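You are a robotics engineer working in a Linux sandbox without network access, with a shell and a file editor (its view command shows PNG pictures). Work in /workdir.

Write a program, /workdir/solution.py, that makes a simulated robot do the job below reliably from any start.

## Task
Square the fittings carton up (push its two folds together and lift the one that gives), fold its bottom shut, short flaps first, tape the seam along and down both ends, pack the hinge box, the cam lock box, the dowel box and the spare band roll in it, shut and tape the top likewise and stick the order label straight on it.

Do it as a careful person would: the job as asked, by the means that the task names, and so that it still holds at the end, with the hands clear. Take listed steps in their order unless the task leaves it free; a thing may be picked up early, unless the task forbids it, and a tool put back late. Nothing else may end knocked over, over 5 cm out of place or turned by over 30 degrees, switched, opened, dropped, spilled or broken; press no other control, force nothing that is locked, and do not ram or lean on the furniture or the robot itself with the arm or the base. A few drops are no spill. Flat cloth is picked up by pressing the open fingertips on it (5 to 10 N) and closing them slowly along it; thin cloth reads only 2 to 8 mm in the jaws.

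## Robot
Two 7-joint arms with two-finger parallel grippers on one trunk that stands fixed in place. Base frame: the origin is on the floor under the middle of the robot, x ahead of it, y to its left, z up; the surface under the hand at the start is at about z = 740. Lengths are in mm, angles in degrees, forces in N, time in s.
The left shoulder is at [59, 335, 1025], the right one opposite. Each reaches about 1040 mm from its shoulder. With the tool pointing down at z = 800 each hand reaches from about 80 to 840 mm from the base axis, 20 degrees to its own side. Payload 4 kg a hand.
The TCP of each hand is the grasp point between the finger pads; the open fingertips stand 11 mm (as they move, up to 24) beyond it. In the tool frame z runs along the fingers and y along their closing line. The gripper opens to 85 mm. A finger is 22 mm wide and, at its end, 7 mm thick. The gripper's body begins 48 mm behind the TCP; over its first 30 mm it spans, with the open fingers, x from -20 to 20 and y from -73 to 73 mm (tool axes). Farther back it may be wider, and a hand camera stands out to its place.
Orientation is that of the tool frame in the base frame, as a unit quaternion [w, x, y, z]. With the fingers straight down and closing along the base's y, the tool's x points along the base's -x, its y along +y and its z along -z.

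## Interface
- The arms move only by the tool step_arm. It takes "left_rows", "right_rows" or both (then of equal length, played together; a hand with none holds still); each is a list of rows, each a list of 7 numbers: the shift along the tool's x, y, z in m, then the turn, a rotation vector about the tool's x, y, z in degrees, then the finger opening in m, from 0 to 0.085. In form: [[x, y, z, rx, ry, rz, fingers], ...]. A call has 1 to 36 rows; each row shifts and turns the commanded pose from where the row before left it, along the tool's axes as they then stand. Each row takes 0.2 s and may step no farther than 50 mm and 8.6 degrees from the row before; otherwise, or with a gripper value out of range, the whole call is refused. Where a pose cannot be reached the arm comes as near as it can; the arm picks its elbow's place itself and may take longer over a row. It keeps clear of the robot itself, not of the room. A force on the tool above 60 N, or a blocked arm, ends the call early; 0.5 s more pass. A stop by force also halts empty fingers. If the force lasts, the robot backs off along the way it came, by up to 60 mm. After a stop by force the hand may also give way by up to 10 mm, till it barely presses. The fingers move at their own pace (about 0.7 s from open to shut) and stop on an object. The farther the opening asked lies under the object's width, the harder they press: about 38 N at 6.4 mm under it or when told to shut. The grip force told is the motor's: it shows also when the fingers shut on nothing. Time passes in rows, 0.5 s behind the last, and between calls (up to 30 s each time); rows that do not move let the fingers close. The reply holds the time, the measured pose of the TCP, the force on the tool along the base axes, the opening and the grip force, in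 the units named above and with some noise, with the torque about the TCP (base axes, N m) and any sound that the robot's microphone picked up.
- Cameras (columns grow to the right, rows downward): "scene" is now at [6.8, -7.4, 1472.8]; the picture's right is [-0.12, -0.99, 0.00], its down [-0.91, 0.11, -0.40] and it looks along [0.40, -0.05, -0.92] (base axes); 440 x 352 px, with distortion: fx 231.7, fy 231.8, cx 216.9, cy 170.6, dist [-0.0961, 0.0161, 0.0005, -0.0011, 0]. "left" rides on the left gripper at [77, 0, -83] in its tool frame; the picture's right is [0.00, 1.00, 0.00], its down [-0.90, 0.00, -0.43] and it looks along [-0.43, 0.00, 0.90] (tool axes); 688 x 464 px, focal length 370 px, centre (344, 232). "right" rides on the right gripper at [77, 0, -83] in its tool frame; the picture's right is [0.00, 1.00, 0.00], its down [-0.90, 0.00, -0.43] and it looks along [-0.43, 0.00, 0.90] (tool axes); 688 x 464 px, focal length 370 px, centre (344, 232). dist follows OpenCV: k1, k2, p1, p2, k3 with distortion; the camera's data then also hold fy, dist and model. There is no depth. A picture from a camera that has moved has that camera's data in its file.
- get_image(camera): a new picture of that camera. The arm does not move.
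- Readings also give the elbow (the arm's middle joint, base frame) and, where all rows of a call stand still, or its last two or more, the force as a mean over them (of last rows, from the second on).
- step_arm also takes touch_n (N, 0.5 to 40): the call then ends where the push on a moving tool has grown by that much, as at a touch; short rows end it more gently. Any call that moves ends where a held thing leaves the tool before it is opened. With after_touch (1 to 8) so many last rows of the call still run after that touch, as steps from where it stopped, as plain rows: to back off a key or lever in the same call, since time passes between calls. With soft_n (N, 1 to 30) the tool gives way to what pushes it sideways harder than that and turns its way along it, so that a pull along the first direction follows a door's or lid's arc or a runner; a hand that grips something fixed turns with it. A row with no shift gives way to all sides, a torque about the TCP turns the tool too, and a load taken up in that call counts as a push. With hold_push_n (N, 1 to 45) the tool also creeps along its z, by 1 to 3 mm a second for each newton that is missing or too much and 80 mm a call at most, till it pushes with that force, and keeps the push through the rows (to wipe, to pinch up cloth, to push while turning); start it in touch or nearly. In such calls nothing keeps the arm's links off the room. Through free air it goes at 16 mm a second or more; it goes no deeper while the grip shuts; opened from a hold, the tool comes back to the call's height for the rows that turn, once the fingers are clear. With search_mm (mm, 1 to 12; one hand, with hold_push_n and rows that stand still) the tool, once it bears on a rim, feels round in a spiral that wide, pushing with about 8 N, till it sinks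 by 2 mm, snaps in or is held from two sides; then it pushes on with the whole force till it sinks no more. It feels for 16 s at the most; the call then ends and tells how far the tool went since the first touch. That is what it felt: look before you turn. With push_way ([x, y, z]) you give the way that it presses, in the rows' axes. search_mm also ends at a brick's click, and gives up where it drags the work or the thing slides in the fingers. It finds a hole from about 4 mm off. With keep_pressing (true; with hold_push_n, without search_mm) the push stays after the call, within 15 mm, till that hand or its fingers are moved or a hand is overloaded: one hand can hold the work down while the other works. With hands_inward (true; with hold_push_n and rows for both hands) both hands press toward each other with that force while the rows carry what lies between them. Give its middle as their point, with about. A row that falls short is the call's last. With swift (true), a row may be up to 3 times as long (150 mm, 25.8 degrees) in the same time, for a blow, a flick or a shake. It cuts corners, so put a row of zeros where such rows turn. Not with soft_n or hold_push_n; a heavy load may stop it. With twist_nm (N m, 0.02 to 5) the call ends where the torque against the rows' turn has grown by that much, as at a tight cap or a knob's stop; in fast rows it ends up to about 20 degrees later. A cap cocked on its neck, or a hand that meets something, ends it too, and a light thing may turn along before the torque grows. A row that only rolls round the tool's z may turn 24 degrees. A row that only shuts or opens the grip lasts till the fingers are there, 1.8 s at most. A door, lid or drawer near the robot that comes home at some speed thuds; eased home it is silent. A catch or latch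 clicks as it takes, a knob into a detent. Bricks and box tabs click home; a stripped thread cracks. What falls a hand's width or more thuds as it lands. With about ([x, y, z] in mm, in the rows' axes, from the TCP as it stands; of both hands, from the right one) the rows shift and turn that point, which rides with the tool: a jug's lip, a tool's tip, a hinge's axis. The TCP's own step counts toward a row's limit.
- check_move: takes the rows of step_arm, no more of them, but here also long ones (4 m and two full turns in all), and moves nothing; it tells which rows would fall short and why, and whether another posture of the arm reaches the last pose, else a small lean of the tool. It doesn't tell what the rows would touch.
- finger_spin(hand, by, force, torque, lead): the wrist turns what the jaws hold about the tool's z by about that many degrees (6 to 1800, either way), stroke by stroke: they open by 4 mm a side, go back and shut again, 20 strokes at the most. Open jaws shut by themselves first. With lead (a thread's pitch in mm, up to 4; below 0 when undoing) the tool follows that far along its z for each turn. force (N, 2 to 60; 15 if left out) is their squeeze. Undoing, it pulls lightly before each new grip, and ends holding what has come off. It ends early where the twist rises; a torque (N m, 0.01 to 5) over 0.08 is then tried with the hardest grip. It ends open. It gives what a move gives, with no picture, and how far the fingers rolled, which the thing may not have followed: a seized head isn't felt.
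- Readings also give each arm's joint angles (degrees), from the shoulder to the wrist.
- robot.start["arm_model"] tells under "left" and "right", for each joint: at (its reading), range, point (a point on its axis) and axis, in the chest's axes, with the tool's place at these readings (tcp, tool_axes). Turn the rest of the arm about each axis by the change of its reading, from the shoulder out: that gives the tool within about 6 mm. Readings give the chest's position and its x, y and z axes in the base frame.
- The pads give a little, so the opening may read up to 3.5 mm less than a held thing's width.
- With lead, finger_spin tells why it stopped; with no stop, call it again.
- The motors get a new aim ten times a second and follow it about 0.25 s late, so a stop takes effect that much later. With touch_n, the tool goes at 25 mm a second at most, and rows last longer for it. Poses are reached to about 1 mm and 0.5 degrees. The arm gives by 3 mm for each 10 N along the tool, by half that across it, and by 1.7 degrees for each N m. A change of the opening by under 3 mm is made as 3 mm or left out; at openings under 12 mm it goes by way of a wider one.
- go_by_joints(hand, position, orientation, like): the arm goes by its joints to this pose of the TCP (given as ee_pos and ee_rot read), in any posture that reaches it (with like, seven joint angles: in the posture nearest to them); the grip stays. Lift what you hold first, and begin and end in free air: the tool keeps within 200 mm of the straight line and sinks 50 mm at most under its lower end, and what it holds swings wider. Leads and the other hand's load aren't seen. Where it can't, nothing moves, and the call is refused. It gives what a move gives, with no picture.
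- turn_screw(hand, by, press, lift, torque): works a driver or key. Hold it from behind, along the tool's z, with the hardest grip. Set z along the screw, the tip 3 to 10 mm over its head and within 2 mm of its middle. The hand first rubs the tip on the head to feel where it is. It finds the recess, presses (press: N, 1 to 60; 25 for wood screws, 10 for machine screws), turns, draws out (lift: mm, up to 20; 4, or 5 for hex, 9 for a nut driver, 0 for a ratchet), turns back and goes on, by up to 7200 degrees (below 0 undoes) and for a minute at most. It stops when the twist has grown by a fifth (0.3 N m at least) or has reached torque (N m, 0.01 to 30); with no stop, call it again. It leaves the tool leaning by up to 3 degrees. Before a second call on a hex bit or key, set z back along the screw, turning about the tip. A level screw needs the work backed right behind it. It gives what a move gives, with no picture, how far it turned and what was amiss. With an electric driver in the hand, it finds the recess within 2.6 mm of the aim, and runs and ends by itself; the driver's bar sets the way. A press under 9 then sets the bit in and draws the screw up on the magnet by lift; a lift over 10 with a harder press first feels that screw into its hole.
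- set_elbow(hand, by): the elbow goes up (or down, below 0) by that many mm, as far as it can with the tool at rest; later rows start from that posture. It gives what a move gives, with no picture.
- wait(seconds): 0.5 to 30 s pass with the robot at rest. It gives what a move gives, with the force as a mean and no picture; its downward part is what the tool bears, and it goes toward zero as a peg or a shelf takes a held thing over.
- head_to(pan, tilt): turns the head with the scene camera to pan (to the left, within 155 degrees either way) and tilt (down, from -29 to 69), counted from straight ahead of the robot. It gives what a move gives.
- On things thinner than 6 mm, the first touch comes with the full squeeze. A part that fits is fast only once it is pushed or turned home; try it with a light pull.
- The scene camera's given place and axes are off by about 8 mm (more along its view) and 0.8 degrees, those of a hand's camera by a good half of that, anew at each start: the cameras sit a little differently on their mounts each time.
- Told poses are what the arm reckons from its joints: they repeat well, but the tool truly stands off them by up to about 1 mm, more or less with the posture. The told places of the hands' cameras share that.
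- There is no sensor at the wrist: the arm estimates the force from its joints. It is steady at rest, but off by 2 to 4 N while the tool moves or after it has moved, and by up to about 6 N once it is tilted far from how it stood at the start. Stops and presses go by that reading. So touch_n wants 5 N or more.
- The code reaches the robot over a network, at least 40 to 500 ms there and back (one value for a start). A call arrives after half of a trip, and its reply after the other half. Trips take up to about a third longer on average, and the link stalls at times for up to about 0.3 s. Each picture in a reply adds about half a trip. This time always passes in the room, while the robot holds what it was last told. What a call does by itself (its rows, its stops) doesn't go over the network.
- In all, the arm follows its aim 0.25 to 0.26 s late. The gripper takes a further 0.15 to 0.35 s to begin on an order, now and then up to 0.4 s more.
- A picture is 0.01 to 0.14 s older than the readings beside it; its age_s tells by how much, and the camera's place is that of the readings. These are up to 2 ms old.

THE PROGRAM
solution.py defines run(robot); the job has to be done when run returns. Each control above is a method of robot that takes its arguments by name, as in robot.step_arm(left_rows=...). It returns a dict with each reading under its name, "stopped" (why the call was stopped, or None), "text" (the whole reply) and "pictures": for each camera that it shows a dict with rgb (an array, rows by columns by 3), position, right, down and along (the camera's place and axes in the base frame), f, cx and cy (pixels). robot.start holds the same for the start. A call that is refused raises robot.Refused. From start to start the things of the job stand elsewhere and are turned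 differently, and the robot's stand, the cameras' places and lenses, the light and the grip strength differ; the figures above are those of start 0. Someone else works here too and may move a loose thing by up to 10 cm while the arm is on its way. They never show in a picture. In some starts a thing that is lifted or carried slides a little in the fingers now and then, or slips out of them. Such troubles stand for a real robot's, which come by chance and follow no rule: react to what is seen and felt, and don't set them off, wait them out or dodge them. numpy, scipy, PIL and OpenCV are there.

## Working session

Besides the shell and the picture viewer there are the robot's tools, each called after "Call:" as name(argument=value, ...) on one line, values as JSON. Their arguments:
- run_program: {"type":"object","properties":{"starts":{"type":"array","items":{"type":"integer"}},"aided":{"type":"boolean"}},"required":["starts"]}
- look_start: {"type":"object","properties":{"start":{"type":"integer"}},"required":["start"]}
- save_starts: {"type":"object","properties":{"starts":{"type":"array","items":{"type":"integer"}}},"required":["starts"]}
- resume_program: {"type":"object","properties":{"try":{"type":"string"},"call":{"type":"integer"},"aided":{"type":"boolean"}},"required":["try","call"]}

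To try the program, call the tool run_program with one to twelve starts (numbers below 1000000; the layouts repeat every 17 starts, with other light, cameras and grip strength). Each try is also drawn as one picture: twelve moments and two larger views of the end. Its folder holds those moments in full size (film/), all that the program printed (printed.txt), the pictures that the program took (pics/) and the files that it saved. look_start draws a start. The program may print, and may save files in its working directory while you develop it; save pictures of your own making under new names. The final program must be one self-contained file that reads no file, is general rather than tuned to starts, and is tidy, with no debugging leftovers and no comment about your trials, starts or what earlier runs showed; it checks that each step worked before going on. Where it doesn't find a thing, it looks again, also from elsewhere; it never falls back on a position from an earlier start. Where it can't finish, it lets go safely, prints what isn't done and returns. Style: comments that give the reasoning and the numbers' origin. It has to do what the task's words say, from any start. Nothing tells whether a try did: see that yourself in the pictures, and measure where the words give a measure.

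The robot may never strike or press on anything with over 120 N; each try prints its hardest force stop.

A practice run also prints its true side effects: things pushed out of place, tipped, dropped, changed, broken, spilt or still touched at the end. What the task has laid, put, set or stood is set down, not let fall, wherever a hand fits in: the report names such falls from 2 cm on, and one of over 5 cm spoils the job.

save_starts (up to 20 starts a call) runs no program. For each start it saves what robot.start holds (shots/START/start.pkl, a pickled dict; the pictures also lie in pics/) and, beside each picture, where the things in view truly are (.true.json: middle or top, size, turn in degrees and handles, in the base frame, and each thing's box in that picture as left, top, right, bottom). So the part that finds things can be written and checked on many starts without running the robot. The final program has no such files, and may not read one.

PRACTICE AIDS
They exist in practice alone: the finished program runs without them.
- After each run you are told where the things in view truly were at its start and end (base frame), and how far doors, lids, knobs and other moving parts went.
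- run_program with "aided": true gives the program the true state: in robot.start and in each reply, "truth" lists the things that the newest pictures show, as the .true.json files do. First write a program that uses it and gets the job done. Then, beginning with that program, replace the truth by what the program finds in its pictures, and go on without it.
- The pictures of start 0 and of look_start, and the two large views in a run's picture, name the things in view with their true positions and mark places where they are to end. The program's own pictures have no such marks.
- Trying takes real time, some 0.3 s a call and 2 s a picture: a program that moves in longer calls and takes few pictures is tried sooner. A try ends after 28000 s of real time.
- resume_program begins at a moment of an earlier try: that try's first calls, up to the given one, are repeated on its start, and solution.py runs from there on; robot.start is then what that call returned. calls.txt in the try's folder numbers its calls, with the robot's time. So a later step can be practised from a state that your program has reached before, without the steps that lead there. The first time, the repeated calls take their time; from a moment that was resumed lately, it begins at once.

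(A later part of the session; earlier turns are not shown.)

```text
truly, at the start (base frame, mm): fittings carton middle [543.0, 94.0, 742.0], turned -115.0 degrees; hinge box middle [621.0, 279.0, 757.0], turned -155.0 degrees; fittings carton inside top [505.0, 112.0, 818.0], turned -115.0 degrees; cam lock box middle [577.0, 385.0, 755.0], turned 93.0 degrees; dowel box middle [428.0, 321.0, 756.0], turned -18.0 degrees; spare band roll middle [471.0, 446.0, 751.0], turned -24.0 degrees; order label middle [438.0, -446.0, 815.0], turned -92.0 degrees; fittings carton back bottom flap middle [402.0, -6.0, 751.0], turned to 0.0 degrees (shut 90.0, open 0.0); fittings carton back wall middle [480.0, -42.0, 751.0], turned to 178.0 degrees (shut 90.0, open 0.0); fittings carton back top flap middle [559.0, -78.0, 751.0], turned to 0.0 degrees (shut 90.0, open 0.0); fittings carton front bottom flap middle [464.0, 130.0, 742.0], turned to 0.0 degrees (shut 90.0, open 0.0); fittings carton left bottom flap middle [483.0, 161.0, 748.0], turned to 0.0 degrees (shut 90.0, open 0.0); fittings carton left wall middle [558.0, 126.0, 748.0], turned to 2.0 degrees (shut 90.0, open 0.0); fittings carton front top flap middle [621.0, 58.0, 742.0], turned to 0.0 degrees (shut 90.0, open 0.0); fittings carton left top flap middle [632.0, 92.0, 748.0], turned to 0.0 degrees (shut 90.0, open 0.0); red tape gun middle [568.0, -270.0, 769.0], turned 15.0 degrees
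truly, at the end (base frame, mm): fittings carton middle [552.0, 254.0, 790.0], turned -9.0 degrees; order label middle [546.0, 220.0, 840.0], turned -99.0 degrees; fittings carton front top flap middle [546.0, 217.0, 838.0], turned to 90.3 degrees (shut 90.0, open 0.0); fittings carton left top flap middle [465.0, 190.0, 834.0], turned to 90.0 degrees (shut 90.0, open 0.0); order label dispenser middle [489.0, -448.0, 777.0], turned -92.0 degrees; fittings carton back top flap middle [530.0, 141.0, 838.0], turned to 90.2 degrees (shut 90.0, open 0.0); fittings carton left wall middle [428.0, 197.0, 790.0], turned to 90.9 degrees (shut 90.0, open 0.0); red tape gun middle [571.0, -267.0, 769.0], turned 15.0 degrees; fittings carton right wall middle [648.0, 160.0, 790.0], turned to 90.9 degrees (shut 90.0, open 0.0); fittings carton back wall middle [524.0, 103.0, 790.0], turned to 89.1 degrees (shut 90.0, open 0.0)
truly, parts that move: fittings carton back bottom flap turns from 90 (shut) to 0 (open) degrees: 0 at the start, 0 to 90.3 on the way, 90 at the end; fittings carton back wall turns from 90 (shut) to 0 (open) degrees: 178 at the start, 45 to 178 on the way, 89.1 at the end; fittings carton back top flap turns from 90 (shut) to 0 (open) degrees: 0 at the start, -0.9 to 90.6 on the way, 90.2 at the end; fittings carton front bottom flap turns from 90 (shut) to 0 (open) degrees: 0 at the start, 0 to 90.5 on the way, 90 at the end; fittings carton left bottom flap turns from 90 (shut) to 0 (open) degrees: 0 at the start, 0 to 126.5 on the way, 89.7 at the end; fittings carton left wall turns from 90 (shut) to 0 (open) degrees: 2 at the start, 2 to 135 on the way, 90.9 at the end; fittings carton front top flap turns from 90 (shut) to 0 (open) degrees: 0 at the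 start, -0.6 to 90.3 on the way, 90.3 at the end; fittings carton left top flap turns from 90 (shut) to 0 (open) degrees: 0 at the start, 0 to 128.9 on the way, 90 at the end
Trying to pack it and fold the short top flaps: the cam lock box slipped out of the fingers.
Trying to pack it and fold the short top flaps: the cam lock box slipped out of the fingers.
The carton is packed, taped and labelled.

start 276: the program ran to its end; ended at 1549 s after 569 calls; force stops 0; side effects: none; picture: runs/081_start276/film.png
truly, at the start (base frame, mm): fittings carton middle [629.0, 211.0, 742.0], turned -83.0 degrees; hinge box middle [844.0, 366.0, 757.0], turned -37.0 degrees; fittings carton inside top [587.0, 206.0, 818.0], turned -83.0 degrees; cam lock box middle [747.0, 531.0, 755.0], turned 127.0 degrees; dowel box middle [624.0, 387.0, 756.0], turned -2.0 degrees; spare band roll middle [651.0, 558.0, 751.0], turned 14.0 degrees; order label middle [643.0, -290.0, 815.0], turned -121.0 degrees; fittings carton back bottom flap middle [561.0, 52.0, 751.0], turned to 0.0 degrees (shut 90.0, open 0.0); fittings carton back wall middle [647.0, 62.0, 751.0], turned to 178.0 degrees (shut 90.0, open 0.0); fittings carton front bottom flap middle [544.0, 201.0, 742.0], turned to 0.0 degrees (shut 90.0, open 0.0); red tape gun middle [711.0, -133.0, 769.0], turned -5.0 degrees; fittings carton left bottom flap middle [543.0, 236.0, 748.0], turned to 0.0 degrees (shut 90.0, open 0.0); fittings carton back top flap middle [733.0, 72.0, 751.0], turned to 0.0 degrees (shut 90.0, open 0.0); fittings carton left wall middle [625.0, 246.0, 748.0], turned to 2.0 degrees (shut 90.0, open 0.0); fittings carton left top flap middle [707.0, 256.0, 748.0],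 turned to 0.0 degrees (shut 90.0, open 0.0); order label dispenser middle [686.0, -316.0, 777.0], turned -121.0 degrees
truly, at the end (base frame, mm): fittings carton middle [652.0, 213.0, 790.0], turned -15.0 degrees; order label middle [643.0, 179.0, 840.0], turned -104.0 degrees; order label dispenser middle [686.0, -317.0, 777.0], turned -121.0 degrees; fittings carton left top flap middle [562.0, 159.0, 834.0], turned to 90.0 degrees (shut 90.0, open 0.0); fittings carton front top flap middle [642.0, 176.0, 838.0], turned to 90.3 degrees (shut 90.0, open 0.0); fittings carton left wall middle [525.0, 168.0, 790.0], turned to 89.1 degrees (shut 90.0, open 0.0); fittings carton back top flap middle [624.0, 101.0, 838.0], turned to 90.2 degrees (shut 90.0, open 0.0); red tape gun middle [710.0, -134.0, 769.0], turned -4.0 degrees
truly, parts that move: fittings carton back bottom flap turns from 90 (shut) to 0 (open) degrees: 0 at the start, 0 to 90.3 on the way, 90 at the end; fittings carton back wall turns from 90 (shut) to 0 (open) degrees: 178 at the start, 45 to 178 on the way, 90.9 at the end; fittings carton front bottom flap turns from 90 (shut) to 0 (open) degrees: 0 at the start, 0 to 90.6 on the way, 90 at the end; fittings carton left bottom flap turns from 90 (shut) to 0 (open) degrees: 0 at the start, 0 to 122.5 on the way, 89.7 at the end; fittings carton back top flap turns from 90 (shut) to 0 (open) degrees: 0 at the start, -0.7 to 90.6 on the way, 90.2 at the end; fittings carton left wall turns from 90 (shut) to 0 (open) degrees: 2 at the start, 2 to 135 on the way, 89.1 at the end; fittings carton left top flap turns from 90 (shut) to 0 (open) degrees: 0 at the start, 0 to 126 on the way, 90 at the end; fittings carton front top flap turns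 from 90 (shut) to 0 (open) degrees: 0 at the start, -0.9 to 90.3 on the way, 90.3 at the end
Trying to tape the bottom: the tape gun slipped out of the fingers.
The carton is packed, taped and labelled.

start 277: the program ran to its end; ended at 1681 s after 675 calls; force stops 0; side effects: none; picture: runs/081_start277/film.png
truly, at the start (base frame, mm): fittings carton middle [515.0, 65.0, 742.0], turned -90.0 degrees; hinge box middle [670.0, 341.0, 757.0], turned -20.0 degrees; fittings carton inside top [473.0, 65.0, 818.0], turned -90.0 degrees; cam lock box middle [541.0, 293.0, 755.0], turned 177.0 degrees; dowel box middle [457.0, 289.0, 756.0], turned 104.0 degrees; spare band roll middle [473.0, 387.0, 751.0], turned -56.0 degrees; order label middle [552.0, -450.0, 815.0], turned -90.0 degrees; fittings carton back bottom flap middle [429.0, -85.0, 751.0], turned to 0.0 degrees (shut 90.0, open 0.0); fittings carton back wall middle [515.0, -85.0, 751.0], turned to 178.0 degrees (shut 90.0, open 0.0); fittings carton back top flap middle [601.0, -85.0, 751.0], turned to 0.0 degrees (shut 90.0, open 0.0); fittings carton front bottom flap middle [429.0, 65.0, 742.0], turned to 0.0 degrees (shut 90.0, open 0.0); fittings carton left bottom flap middle [433.0, 100.0, 748.0], turned to 0.0 degrees (shut 90.0, open 0.0); fittings carton left wall middle [515.0, 100.0, 748.0], turned to 2.0 degrees (shut 90.0, open 0.0); fittings carton front top flap middle [601.0, 65.0, 742.0], turned to 0.0 degrees (shut 90.0, open 0.0); red tape gun middle [538.0, -295.0, 769.0], turned 0.0 degrees; fittings carton left top flap middle [597.0, 100.0, 748.0], turned to 0.0 degrees (shut 90.0, open 0.0)
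truly, at the end (base frame, mm): fittings carton middle [562.0, 233.0, 790.0], turned -15.0 degrees; order label middle [555.0, 200.0, 840.0], turned -105.0 degrees; fittings carton front top flap middle [552.0, 196.0, 838.0], turned to 90.3 degrees (shut 90.0, open 0.0); fittings carton left top flap middle [471.0, 177.0, 834.0], turned to 90.0 degrees (shut 90.0, open 0.0); fittings carton back top flap middle [533.0, 121.0, 838.0], turned to 90.2 degrees (shut 90.0, open 0.0); order label dispenser middle [602.0, -450.0, 777.0], turned -90.0 degrees; red tape gun middle [541.0, -296.0, 769.0], turned -1.0 degrees; fittings carton left wall middle [434.0, 186.0, 790.0], turned to 89.8 degrees (shut 90.0, open 0.0); fittings carton back wall middle [524.0, 84.0, 790.0], turned to 90.2 degrees (shut 90.0, open 0.0)
truly, parts that move: fittings carton back bottom flap turns from 90 (shut) to 0 (open) degrees: 0 at the start, 0 to 90.3 on the way, 90 at the end; fittings carton back wall turns from 90 (shut) to 0 (open) degrees: 178 at the start, 45 to 178 on the way, 90.2 at the end; fittings carton back top flap turns from 90 (shut) to 0 (open) degrees: 0 at the start, 0 to 90.6 on the way, 90.2 at the end; fittings carton front bottom flap turns from 90 (shut) to 0 (open) degrees: 0 at the start, 0 to 90.7 on the way, 90 at the end; fittings carton left bottom flap turns from 90 (shut) to 0 (open) degrees: 0 at the start, 0 to 125 on the way, 89.7 at the end; fittings carton left wall turns from 90 (shut) to 0 (open) degrees: 2 at the start, 2 to 135 on the way, 89.8 at the end; fittings carton front top flap turns from 90 (shut) to 0 (open) degrees: 0 at the start, -1.4 to 90.3 on the way, 90.3 at the end; fittings carton left top flap turns from 90 (shut) to 0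 (open) degrees: 0 at the start, 0 to 127 on the way, 90 at the end
Trying to pack it and fold the short top flaps: something is in the way.
Trying to stand it upright: the carton lies the other way round.
Trying to pack it and fold the short top flaps: the spare band roll slipped out of the fingers.
The carton is packed, taped and labelled.

start 278: the program ran to its end; ended at 1324 s after 547 calls; force stops 0; side effects: none; picture: runs/081_start278/film.png
truly, at the start (base frame, mm): fittings carton middle [622.0, 161.0, 742.0], turned -85.0 degrees; hinge box middle [733.0, 573.0, 757.0], turned -28.0 degrees; fittings carton inside top [581.0, 158.0, 818.0], turned -85.0 degrees; cam lock box middle [801.0, 186.0, 755.0], turned 51.0 degrees; dowel box middle [619.0, 356.0, 756.0], turned -68.0 degrees; spare band roll middle [515.0, 408.0, 751.0], turned 169.0 degrees; order label middle [542.0, -347.0, 815.0], turned -100.0 degrees; fittings carton back bottom flap middle [549.0, 5.0, 751.0], turned to 0.0 degrees (shut 90.0, open 0.0); fittings carton right bottom flap middle [556.0, -30.0, 744.0], turned to -0.0 degrees (shut 90.0, open 0.0); fittings carton front bottom flap middle [536.0, 154.0, 742.0], turned to 0.0 degrees (shut 90.0, open 0.0); fittings carton left bottom flap middle [537.0, 189.0, 748.0], turned to 0.0 degrees (shut 90.0, open 0.0); fittings carton back wall middle [635.0, 12.0, 751.0], turned to 178.0 degrees (shut 90.0, open 0.0); red tape gun middle [610.0, -174.0, 769.0], turned 5.0 degrees; fittings carton left wall middle [620.0, 196.0, 748.0], turned to 2.0 degrees (shut 90.0, open 0.0); fittings carton back top flap middle [721.0, 19.0, 751.0], turned to 0.0 degrees (shut 90.0, open 0.0)
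truly, at the end (base frame, mm): fittings carton middle [638.0, 233.0, 790.0], turned -15.0 degrees; order label middle [631.0, 202.0, 840.0], turned -105.0 degrees; order label dispenser middle [591.0, -356.0, 777.0], turned -100.0 degrees; fittings carton left top flap middle [548.0, 178.0, 834.0], turned to 90.0 degrees (shut 90.0, open 0.0); fittings carton front top flap middle [628.0, 196.0, 838.0], turned to 90.3 degrees (shut 90.0, open 0.0); fittings carton left wall middle [511.0, 187.0, 790.0], turned to 89.5 degrees (shut 90.0, open 0.0); fittings carton back top flap middle [609.0, 121.0, 838.0], turned to 90.2 degrees (shut 90.0, open 0.0); red tape gun middle [616.0, -173.0, 769.0], turned 5.0 degrees; fittings carton back wall middle [600.0, 84.0, 790.0], turned to 90.5 degrees (shut 90.0, open 0.0)
truly, parts that move: fittings carton back bottom flap turns from 90 (shut) to 0 (open) degrees: 0 at the start, 0 to 90.3 on the way, 90 at the end; fittings carton right bottom flap turns from 90 (shut) to 0 (open) degrees: -0 at the start, -0 to 121.8 on the way, 89.7 at the end; fittings carton front bottom flap turns from 90 (shut) to 0 (open) degrees: 0 at the start, 0 to 90.6 on the way, 90 at the end; fittings carton left bottom flap turns from 90 (shut) to 0 (open) degrees: 0 at the start, 0 to 135.1 on the way, 89.7 at the end; fittings carton back wall turns from 90 (shut) to 0 (open) degrees: 178 at the start, 45 to 178 on the way, 90.5 at the end; fittings carton left wall turns from 90 (shut) to 0 (open) degrees: 2 at the start, 2 to 135 on the way, 89.5 at the end; fittings carton back top flap turns from 90 (shut) to 0 (open) degrees: 0 at the start, -0.9 to 90.6 on the way, 90.2 at the end; fittings carton left top flap turns from 90 (shut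) to 0 (open) degrees: 0 at the start, 0 to 127.7 on the way, 90 at the end
Trying to square the carton up: the cam lock box slipped out of the fingers.
The carton is packed, taped and labelled.

start 279: the program ran to its end; ended at 1570 s after 652 calls; force stops 0; side effects: none; picture: runs/081_start279/film.png
truly, at the start (base frame, mm): fittings carton middle [572.0, 152.0, 742.0], turned -93.0 degrees; hinge box middle [675.0, 403.0, 757.0], turned -143.0 degrees; fittings carton inside top [530.0, 154.0, 818.0], turned -93.0 degrees; cam lock box middle [534.0, 429.0, 755.0], turned 67.0 degrees; dowel box middle [538.0, 318.0, 756.0], turned 161.0 degrees; spare band roll middle [861.0, 281.0, 751.0], turned 56.0 degrees; order label middle [546.0, -393.0, 815.0], turned -82.0 degrees; fittings carton back bottom flap middle [478.0, 7.0, 751.0], turned to 0.0 degrees (shut 90.0, open 0.0); fittings carton back wall middle [564.0, 2.0, 751.0], turned to 178.0 degrees (shut 90.0, open 0.0); fittings carton back top flap middle [650.0, -2.0, 751.0], turned to 0.0 degrees (shut 90.0, open 0.0); fittings carton front bottom flap middle [486.0, 157.0, 742.0], turned to 0.0 degrees (shut 90.0, open 0.0); red tape gun middle [618.0, -245.0, 769.0], turned 0.0 degrees; fittings carton left wall middle [574.0, 187.0, 748.0], turned to 2.0 degrees (shut 90.0, open 0.0); fittings carton left bottom flap middle [492.0, 192.0, 748.0], turned to 0.0 degrees (shut 90.0, open 0.0); fittings carton left top flap middle [656.0, 183.0, 748.0], turned to 0.0 degrees (shut 90.0, open 0.0); fittings carton front top flap middle [658.0, 147.0, 742.0], turned to 0.0 degrees (shut 90.0, open 0.0)
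truly, at the end (base frame, mm): fittings carton middle [634.0, 189.0, 790.0], turned -25.0 degrees; order label middle [621.0, 158.0, 840.0], turned -116.0 degrees; order label dispenser middle [596.0, -386.0, 777.0], turned -82.0 degrees; fittings carton left top flap middle [534.0, 150.0, 834.0], turned to 90.0 degrees (shut 90.0, open 0.0); fittings carton front top flap middle [617.0, 154.0, 838.0], turned to 90.3 degrees (shut 90.0, open 0.0); fittings carton left wall middle [499.0, 167.0, 790.0], turned to 90.2 degrees (shut 90.0, open 0.0); red tape gun middle [621.0, -244.0, 769.0], turned 0.0 degrees; fittings carton back top flap middle [584.0, 85.0, 838.0], turned to 90.2 degrees (shut 90.0, open 0.0); fittings carton back wall middle [568.0, 50.0, 790.0], turned to 89.8 degrees (shut 90.0, open 0.0)
truly, parts that move: fittings carton back bottom flap turns from 90 (shut) to 0 (open) degrees: 0 at the start, 0 to 90.3 on the way, 90 at the end; fittings carton back wall turns from 90 (shut) to 0 (open) degrees: 178 at the start, 45 to 178 on the way, 89.8 at the end; fittings carton back top flap turns from 90 (shut) to 0 (open) degrees: 0 at the start, -0.7 to 90.7 on the way, 90.2 at the end; fittings carton front bottom flap turns from 90 (shut) to 0 (open) degrees: 0 at the start, 0 to 90.6 on the way, 90 at the end; fittings carton left wall turns from 90 (shut) to 0 (open) degrees: 2 at the start, 2 to 135 on the way, 90.2 at the end; fittings carton left bottom flap turns from 90 (shut) to 0 (open) degrees: 0 at the start, 0 to 126.4 on the way, 89.7 at the end; fittings carton left top flap turns from 90 (shut) to 0 (open) degrees: 0 at the start, 0 to 125.9 on the way, 90 at the end; fittings carton front top flap turns from 90 (shut) to 0 (open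) degrees: 0 at the start, -0.8 to 90.3 on the way, 90.3 at the end
Trying to tape the top: the tape gun slipped out of the fingers.
Trying to tape the top: the tape gun slipped out of the fingers.
The carton is packed, taped and labelled.

start 280: the program ran to its end; ended at 1484 s after 569 calls; force stops 0; side effects: none; picture: runs/081_start280/film.png
truly, at the start (base frame, mm): fittings carton middle [502.0, 29.0, 742.0], turned -82.0 degrees; hinge box middle [740.0, 222.0, 757.0], turned 64.0 degrees; fittings carton inside top [460.0, 23.0, 818.0], turned -82.0 degrees; cam lock box middle [708.0, 51.0, 755.0], turned 13.0 degrees; dowel box middle [589.0, 316.0, 756.0], turned -89.0 degrees; spare band roll middle [452.0, 199.0, 751.0], turned 42.0 degrees; order label middle [568.0, -467.0, 815.0], turned -111.0 degrees; fittings carton back bottom flap middle [437.0, -132.0, 751.0], turned to 0.0 degrees (shut 90.0, open 0.0); fittings carton back wall middle [522.0, -120.0, 751.0], turned to 178.0 degrees (shut 90.0, open 0.0); fittings carton left wall middle [497.0, 63.0, 748.0], turned to 2.0 degrees (shut 90.0, open 0.0); fittings carton left top flap middle [579.0, 74.0, 748.0], turned to 0.0 degrees (shut 90.0, open 0.0); fittings carton left bottom flap middle [416.0, 52.0, 748.0], turned to 0.0 degrees (shut 90.0, open 0.0); fittings carton front bottom flap middle [417.0, 17.0, 742.0], turned to 0.0 degrees (shut 90.0, open 0.0); fittings carton back top flap middle [608.0, -108.0, 751.0], turned to 0.0 degrees (shut 90.0, open 0.0); fittings carton front top flap middle [588.0, 40.0, 742.0], turned to 0.0 degrees (shut 90.0, open 0.0); red tape gun middle [590.0, -280.0, 769.0], turned 2.0 degrees
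truly, at the end (base frame, mm): fittings carton middle [623.0, 253.0, 790.0], turned -15.0 degrees; order label middle [614.0, 221.0, 840.0], turned -106.0 degrees; fittings carton left top flap middle [530.0, 196.0, 834.0], turned to 90.0 degrees (shut 90.0, open 0.0); fittings carton front top flap middle [613.0, 216.0, 838.0], turned to 90.3 degrees (shut 90.0, open 0.0); fittings carton left wall middle [493.0, 207.0, 790.0], turned to 91.2 degrees (shut 90.0, open 0.0); fittings carton back top flap middle [590.0, 142.0, 838.0], turned to 90.2 degrees (shut 90.0, open 0.0); order label dispenser middle [615.0, -486.0, 777.0], turned -111.0 degrees; red tape gun middle [590.0, -279.0, 769.0], turned 2.0 degrees; fittings carton back wall middle [581.0, 105.0, 790.0], turned to 88.8 degrees (shut 90.0, open 0.0); fittings carton right wall middle [710.0, 150.0, 790.0], turned to 91.2 degrees (shut 90.0, open 0.0)
truly, parts that move: fittings carton back bottom flap turns from 90 (shut) to 0 (open) degrees: 0 at the start, 0 to 90.3 on the way, 90 at the end; fittings carton back wall turns from 90 (shut) to 0 (open) degrees: 178 at the start, 45 to 178 on the way, 88.8 at the end; fittings carton left wall turns from 90 (shut) to 0 (open) degrees: 2 at the start, 2 to 135 on the way, 91.2 at the end; fittings carton left top flap turns from 90 (shut) to 0 (open) degrees: 0 at the start, 0 to 125.2 on the way, 90 at the end; fittings carton left bottom flap turns from 90 (shut) to 0 (open) degrees: 0 at the start, 0 to 128.8 on the way, 89.7 at the end; fittings carton front bottom flap turns from 90 (shut) to 0 (open) degrees: 0 at the start, 0 to 90.5 on the way, 90 at the end; fittings carton back top flap turns from 90 (shut) to 0 (open) degrees: 0 at the start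, -0.6 to 90.5 on the way, 90.2 at the end; fittings carton front top flap turns from 90 (shut) to 0 (open) degrees: 0 at the start, -0.7 to 90.3 on the way, 90.3 at the end
The carton is packed, taped and labelled.

start 281: the program ran to its end; ended at 1238 s after 528 calls; force stops 0; side effects: none; picture: runs/081_start281/film.png
truly, at the start (base frame, mm): fittings carton middle [685.0, 231.0, 742.0], turned -94.0 degrees; hinge box middle [732.0, 509.0, 757.0], turned 8.0 degrees; fittings carton inside top [643.0, 233.0, 818.0], turned -94.0 degrees; cam lock box middle [624.0, 459.0, 755.0], turned -88.0 degrees; dowel box middle [540.0, 439.0, 756.0], turned -41.0 degrees; spare band roll middle [541.0, 609.0, 751.0], turned -155.0 degrees; order label middle [733.0, -338.0, 815.0], turned -76.0 degrees; fittings carton right bottom flap middle [591.0, 51.0, 744.0], turned to -0.0 degrees (shut 90.0, open 0.0); fittings carton back bottom flap middle [589.0, 87.0, 751.0], turned to 0.0 degrees (shut 90.0, open 0.0); fittings carton back wall middle [675.0, 81.0, 751.0], turned to 178.0 degrees (shut 90.0, open 0.0); fittings carton left bottom flap middle [605.0, 271.0, 748.0], turned to 0.0 degrees (shut 90.0, open 0.0); fittings carton front bottom flap middle [599.0, 236.0, 742.0], turned to 0.0 degrees (shut 90.0, open 0.0); red tape gun middle [663.0, -150.0, 769.0], turned -9.0 degrees
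truly, at the end (base frame, mm): fittings carton middle [639.0, 235.0, 790.0], turned -15.0 degrees; order label middle [632.0, 196.0, 840.0], turned -105.0 degrees; fittings carton left top flap middle [549.0, 180.0, 834.0], turned to 90.0 degrees (shut 90.0, open 0.0); fittings carton front top flap middle [629.0, 198.0, 838.0], turned to 90.3 degrees (shut 90.0, open 0.0); fittings carton left wall middle [512.0, 190.0, 790.0], turned to 89.2 degrees (shut 90.0, open 0.0); fittings carton back top flap middle [610.0, 123.0, 838.0], turned to 90.2 degrees (shut 90.0, open 0.0); red tape gun middle [665.0, -150.0, 769.0], turned -9.0 degrees; order label dispenser middle [782.0, -325.0, 777.0], turned -76.0 degrees; fittings carton back wall middle [600.0, 86.0, 790.0], turned to 90.8 degrees (shut 90.0, open 0.0)
truly, parts that move: fittings carton right bottom flap turns from 90 (shut) to 0 (open) degrees: -0 at the start, -0 to 133.1 on the way, 89.7 at the end; fittings carton back bottom flap turns from 90 (shut) to 0 (open) degrees: 0 at the start, 0 to 90.3 on the way, 90 at the end; fittings carton back wall turns from 90 (shut) to 0 (open) degrees: 178 at the start, 45 to 178 on the way, 90.8 at the end; fittings carton left bottom flap turns from 90 (shut) to 0 (open) degrees: 0 at the start, 0 to 121.1 on the way, 89.7 at the end; fittings carton front bottom flap turns from 90 (shut) to 0 (open) degrees: 0 at the start, 0 to 90.6 on the way, 90 at the end; fittings carton left wall turns from 90 (shut) to 0 (open) degrees: 2 at the start, 2 to 135 on the way, 89.2 at the end; fittings carton left top flap turns from 90 (shut) to 0 (open) degrees: 0 at the start, 0 to 127.9 on the way, 90 at the end; fittings carton back top flap turns from 90 (shut) to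 0 (open) degrees: 0 at the start, -0.6 to 90.6 on the way, 90.2 at the end
Trying to pack it and fold the short top flaps: the cam lock box slipped out of the fingers.
The carton is packed, taped and labelled.

start 282: the program ran to its end; ended at 1643 s after 622 calls; force stops 0; side effects: none; picture: runs/081_start282/film.png
truly, at the start (base frame, mm): fittings carton middle [565.0, 115.0, 742.0], turned -90.0 degrees; hinge box middle [520.0, 476.0, 757.0], turned -166.0 degrees; fittings carton inside top [523.0, 115.0, 818.0], turned -90.0 degrees; cam lock box middle [757.0, 216.0, 755.0], turned 80.0 degrees; dowel box middle [703.0, 437.0, 756.0], turned 179.0 degrees; spare band roll middle [425.0, 279.0, 751.0], turned -145.0 degrees; order label middle [602.0, -400.0, 815.0], turned -90.0 degrees; fittings carton back bottom flap middle [479.0, -35.0, 751.0], turned to 0.0 degrees (shut 90.0, open 0.0); fittings carton back wall middle [565.0, -35.0, 751.0], turned to 178.0 degrees (shut 90.0, open 0.0); fittings carton left bottom flap middle [483.0, 150.0, 748.0], turned to 0.0 degrees (shut 90.0, open 0.0); fittings carton back top flap middle [651.0, -35.0, 751.0], turned to 0.0 degrees (shut 90.0, open 0.0); red tape gun middle [588.0, -245.0, 769.0], turned 0.0 degrees; fittings carton front bottom flap middle [479.0, 115.0, 742.0], turned to 0.0 degrees (shut 90.0, open 0.0); fittings carton left wall middle [565.0, 150.0, 748.0], turned to 2.0 degrees (shut 90.0, open 0.0); fittings carton left top flap middle [647.0, 150.0, 748.0], turned to 0.0 degrees (shut 90.0, open 0.0); fittings carton front top flap middle [651.0, 115.0, 742.0], turned to 0.0 degrees (shut 90.0, open 0.0)
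truly, at the end (base frame, mm): fittings carton middle [610.0, 232.0, 790.0], turned -19.0 degrees; order label middle [601.0, 199.0, 840.0], turned -110.0 degrees; fittings carton left top flap middle [515.0, 183.0, 834.0], turned to 90.0 degrees (shut 90.0, open 0.0); fittings carton front top flap middle [597.0, 196.0, 838.0], turned to 90.3 degrees (shut 90.0, open 0.0); fittings carton left wall middle [479.0, 196.0, 790.0], turned to 89.9 degrees (shut 90.0, open 0.0); order label dispenser middle [652.0, -400.0, 777.0], turned -90.0 degrees; fittings carton back top flap middle [572.0, 123.0, 838.0], turned to 90.2 degrees (shut 90.0, open 0.0); red tape gun middle [595.0, -243.0, 769.0], turned 0.0 degrees; fittings carton back wall middle [559.0, 87.0, 790.0], turned to 90.1 degrees (shut 90.0, open 0.0)
truly, parts that move: fittings carton back bottom flap turns from 90 (shut) to 0 (open) degrees: 0 at the start, 0 to 90.3 on the way, 90 at the end; fittings carton back wall turns from 90 (shut) to 0 (open) degrees: 178 at the start, 45 to 178 on the way, 90.1 at the end; fittings carton left bottom flap turns from 90 (shut) to 0 (open) degrees: 0 at the start, 0 to 121.6 on the way, 89.7 at the end; fittings carton back top flap turns from 90 (shut) to 0 (open) degrees: 0 at the start, -0.4 to 90.6 on the way, 90.2 at the end; fittings carton front bottom flap turns from 90 (shut) to 0 (open) degrees: 0 at the start, 0 to 90.5 on the way, 90 at the end; fittings carton left wall turns from 90 (shut) to 0 (open) degrees: 2 at the start, 2 to 135 on the way, 89.9 at the end; fittings carton left top flap turns from 90 (shut) to 0 (open) degrees: 0 at the start, 0 to 128 on the way, 90 at the end; fittings carton front top flap turns from 90 (shut) to 0 (open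) degrees: 0 at the start, -1 to 90.3 on the way, 90.3 at the end
Trying to tape the bottom: the tape gun slipped out of the fingers.
Trying to tape the bottom: the tape gun has slid in the fingers.
The carton is packed, taped and labelled.

start 283: the program ran to its end; ended at 1195 s after 511 calls; force stops 0; side effects: none; picture: runs/081_start283/film.png
truly, at the start (base frame, mm): fittings carton middle [631.0, 149.0, 742.0], turned -89.0 degrees; hinge box middle [779.0, 408.0, 757.0], turned 142.0 degrees; fittings carton inside top [588.0, 148.0, 818.0], turned -89.0 degrees; cam lock box middle [644.0, 463.0, 755.0], turned -108.0 degrees; dowel box middle [577.0, 328.0, 756.0], turned 143.0 degrees; spare band roll middle [496.0, 513.0, 751.0], turned 25.0 degrees; order label middle [698.0, -331.0, 815.0], turned -94.0 degrees; fittings carton back bottom flap middle [547.0, -3.0, 751.0], turned to 0.0 degrees (shut 90.0, open 0.0); fittings carton front bottom flap middle [544.0, 147.0, 742.0], turned to 0.0 degrees (shut 90.0, open 0.0); fittings carton back wall middle [633.0, -1.0, 751.0], turned to 178.0 degrees (shut 90.0, open 0.0); fittings carton left bottom flap middle [547.0, 182.0, 748.0], turned to 0.0 degrees (shut 90.0, open 0.0); red tape gun middle [647.0, -177.0, 769.0], turned -4.0 degrees; fittings carton left wall middle [630.0, 184.0, 748.0], turned to 2.0 degrees (shut 90.0, open 0.0)
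truly, at the end (base frame, mm): fittings carton middle [627.0, 253.0, 790.0], turned -15.0 degrees; order label middle [622.0, 220.0, 840.0], turned -105.0 degrees; fittings carton left top flap middle [537.0, 197.0, 834.0], turned to 90.0 degrees (shut 90.0, open 0.0); fittings carton front top flap middle [618.0, 216.0, 838.0], turned to 90.3 degrees (shut 90.0, open 0.0); fittings carton left wall middle [500.0, 206.0, 790.0], turned to 89.4 degrees (shut 90.0, open 0.0); fittings carton back top flap middle [600.0, 141.0, 838.0], turned to 90.2 degrees (shut 90.0, open 0.0); red tape gun middle [651.0, -178.0, 769.0], turned -4.0 degrees; order label dispenser middle [748.0, -335.0, 777.0], turned -94.0 degrees; fittings carton back wall middle [590.0, 104.0, 790.0], turned to 90.6 degrees (shut 90.0, open 0.0)
truly, parts that move: fittings carton back bottom flap turns from 90 (shut) to 0 (open) degrees: 0 at the start, 0 to 90.3 on the way, 90 at the end; fittings carton front bottom flap turns from 90 (shut) to 0 (open) degrees: 0 at the start, 0 to 90.6 on the way, 90 at the end; fittings carton back wall turns from 90 (shut) to 0 (open) degrees: 178 at the start, 45 to 178 on the way, 90.6 at the end; fittings carton left bottom flap turns from 90 (shut) to 0 (open) degrees: 0 at the start, 0 to 125.9 on the way, 89.7 at the end; fittings carton left wall turns from 90 (shut) to 0 (open) degrees: 2 at the start, 2 to 135 on the way, 89.4 at the end; fittings carton left top flap turns from 90 (shut) to 0 (open) degrees: 0 at the start, 0 to 125.9 on the way, 90 at the end; fittings carton back top flap turns from 90 (shut) to 0 (open) degrees: 0 at the start, -0.9 to 90.6 on the way, 90.2 at the end; fittings carton front top flap turns from 90 (shut) to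 0 (open) degrees: 0 at the start, -0.7 to 90.3 on the way, 90.3 at the end
The carton is packed, taped and labelled.
```

```bash
cd /workdir; cat ends.py inside.py; ./ends.py 081; cp v/a.png v/ends.png; ./inside.py 081; cp v/a.png v/inside.png
```

```text
#!/usr/bin/env python3
# ends.py RUN : per start, the last right picture (label) and the two bare_seam pictures
import sys,glob,re,json
import numpy as np
from PIL import Image, ImageDraw
tiles=[]
for d in sorted(glob.glob(f'runs/{sys.argv[1]}_start*')):
    key=lambda f:int(f.split('/')[-1].split('_')[0])
    r=sorted(glob.glob(d+'/pics/*_right.png'),key=key)[-1]
    seams=[]
    for f in sorted(glob.glob(d+'/pics/*_left.png'),key=key):
        j=json.load(open(f[:-3]+'json')); a=j.get('along') or j.get('forward')
        if abs(a[2]+.884)<.006 and a[0]>.3: seams.append((round(j['position'][2]>1095),f))
    last={k:f for k,f in seams}
    col=Image.new('RGB',(130,450))
    for k,f in enumerate([last.get(1),last.get(0)]):
        if f: col.paste(Image.open(f).crop((60,80,500,384)).rotate(-90 if 0 else 90,expand=True).resize((130,150)),(0,150*k))
    col.paste(Image.open(r).crop((204,72,484,392)).resize((130,150)),(0,300))
    ImageDraw.Draw(col).text((2,2),d.split('start')[1],fill=(255,255,0)); tiles.append(np.array(col))
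Image.fromarray(np.hstack(tiles)).save('v/a.png')
#!/usr/bin/env python3
# inside.py RUN : per start, the last look into the open carton (left camera before the short top flaps are folded)
import sys,glob,json
import numpy as np
from PIL import Image, ImageDraw
key=lambda f:int(f.split('/')[-1].split('_')[0])
tiles=[]
for d in sorted(glob.glob(f'runs/{sys.argv[1]}_start*')):
    pair=[]
    for h,s in (('left',-1),('right',1)):
        fs=[f for f in sorted(glob.glob(d+f'/pics/*_{h}.png'),key=key) if (a:=json.load(open(f[:-3]+'json'))['along']) and abs(a[2]+.76)<.012 and a[1]*s>.6]
        im=np.array(Image.open(fs[-1]).convert('RGB').crop((234,110,454,350)).resize((190,208)))
        pair.append((255*(im/255)**.55).astype('uint8'))
    t=Image.fromarray(np.hstack(pair)); ImageDraw.Draw(t).text((2,2),d.split('start')[1],fill=(255,0,0)); tiles.append(np.array(t))
while len(tiles)%4: tiles.append(tiles[0]*0)
Image.fromarray(np.vstack([np.hstack(tiles[i:i+4]) for i in range(0,len(tiles),4)])).save('v/a.png')
```

View /workdir/v/ends.png

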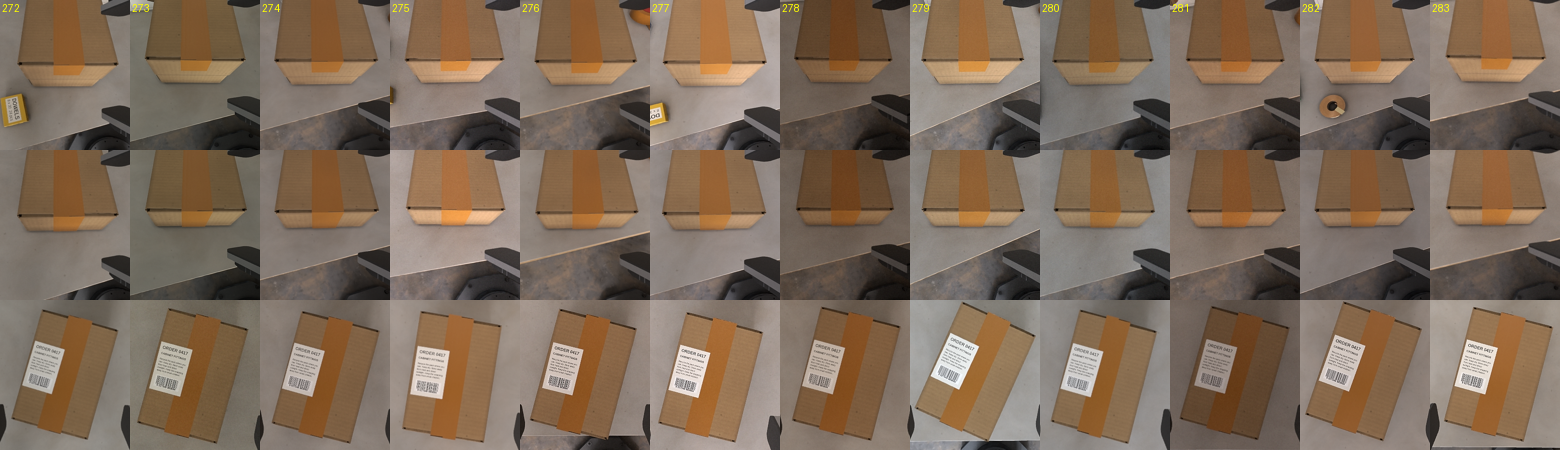

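View /workdir/v/inside.png

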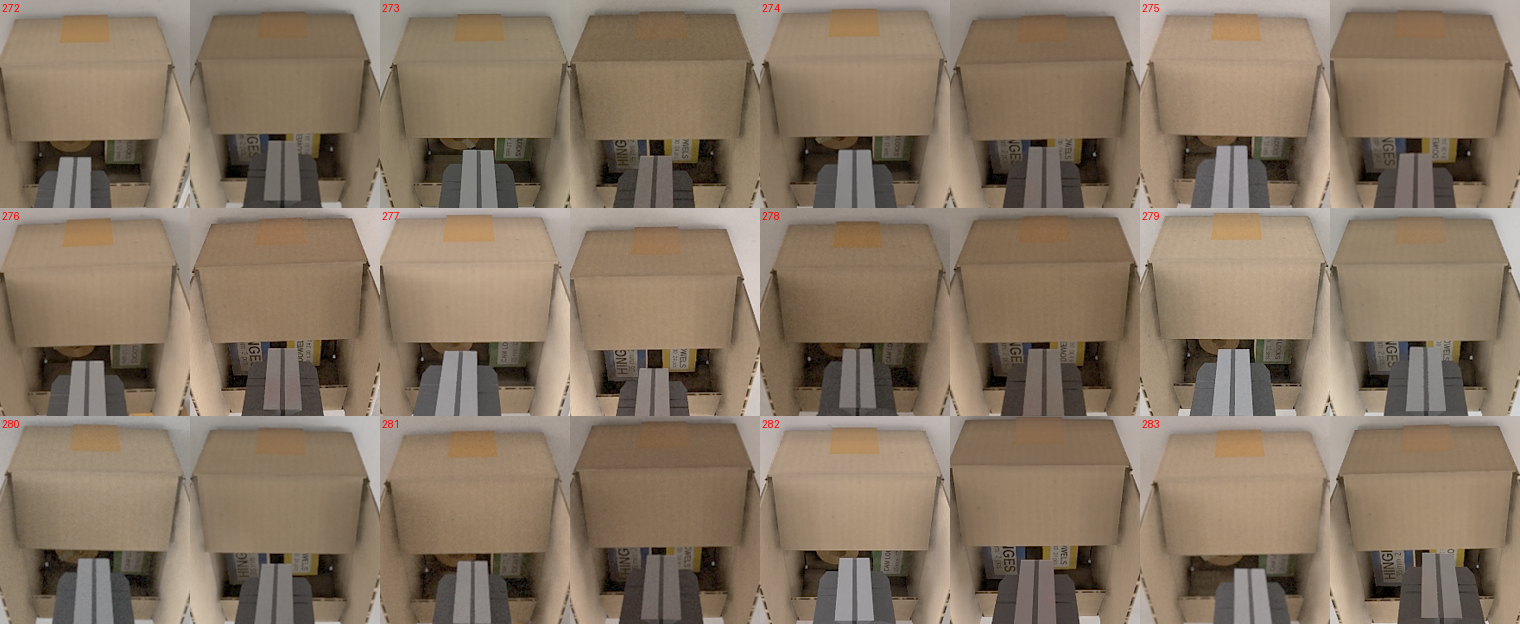

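View /workdir/runs/081_start277/film.png

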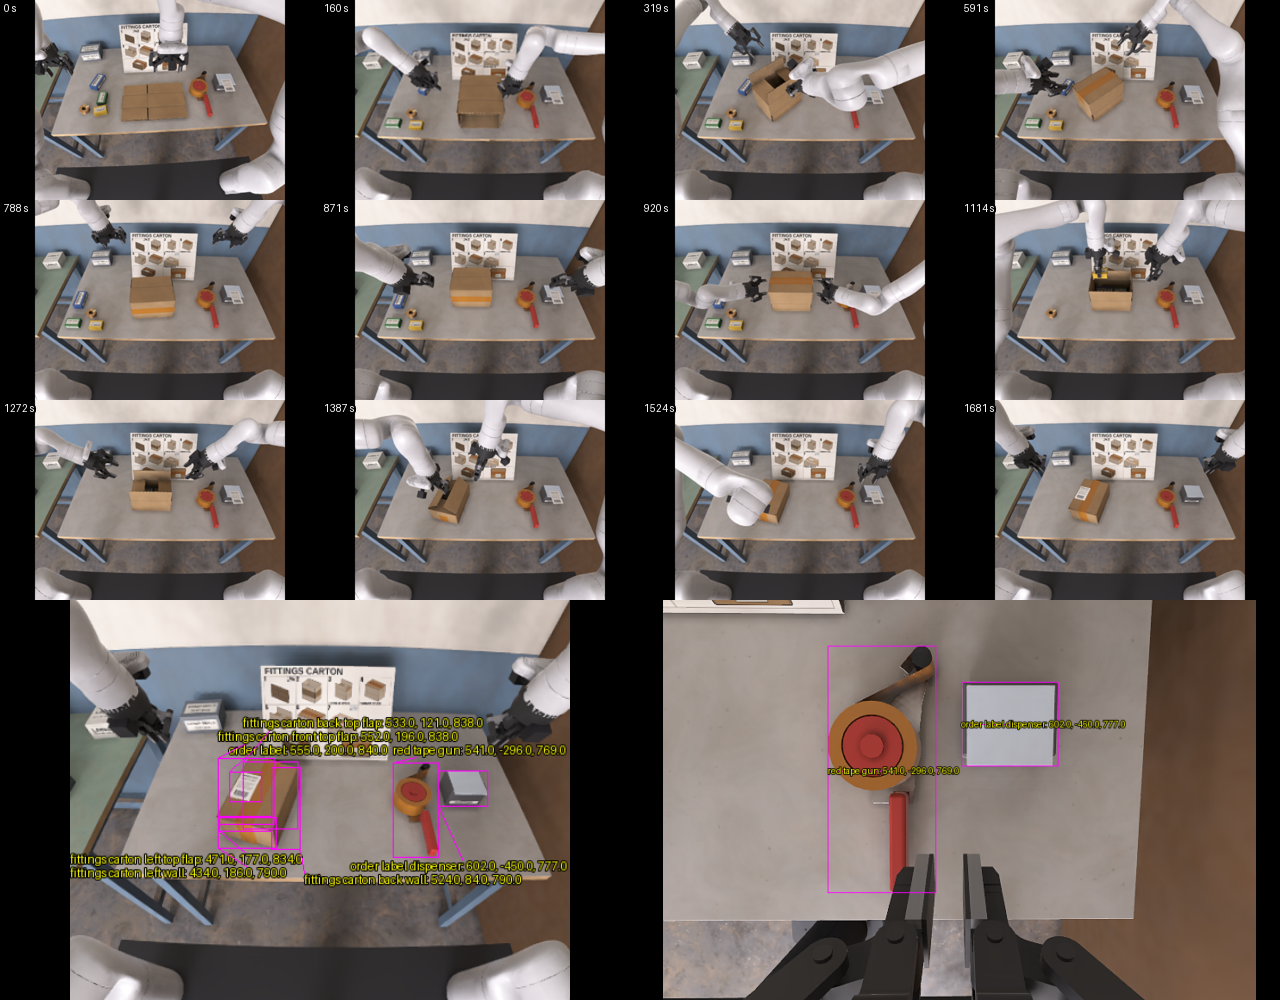

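```bash
cd /workdir && cmp solution.py solution_081.bak && echo "final file = the one just run" && grep -nE "^(import|from) |open\(|imread|imwrite|np\.load|truth|print\(" solution.py
```

```text
final file = the one just run
7:import math
8:import re
9:from contextlib import suppress
10:from itertools import product
12:import cv2
13:import numpy as np
14:from scipy.optimize import least_squares
15:from scipy.spatial import KDTree
16:from scipy.spatial.distance import cdist
17:from scipy.spatial.transform import Rotation
1854:def footprint(size):
1866:    under, fingers = footprint(good_size(eyes, name))
1868:    grips = [eyes.place[other].put(footprint(good_size(eyes, other))[1])
2459:                print(f'Trying to {self.steps[stage][0]}: {trouble}.')
2467:            print(f'Clearing the hands: {trouble}.')
2471:        print('Not done: ' + '; '.join(undone) + '.' if undone else 'The carton is packed, taped and labelled.')
```

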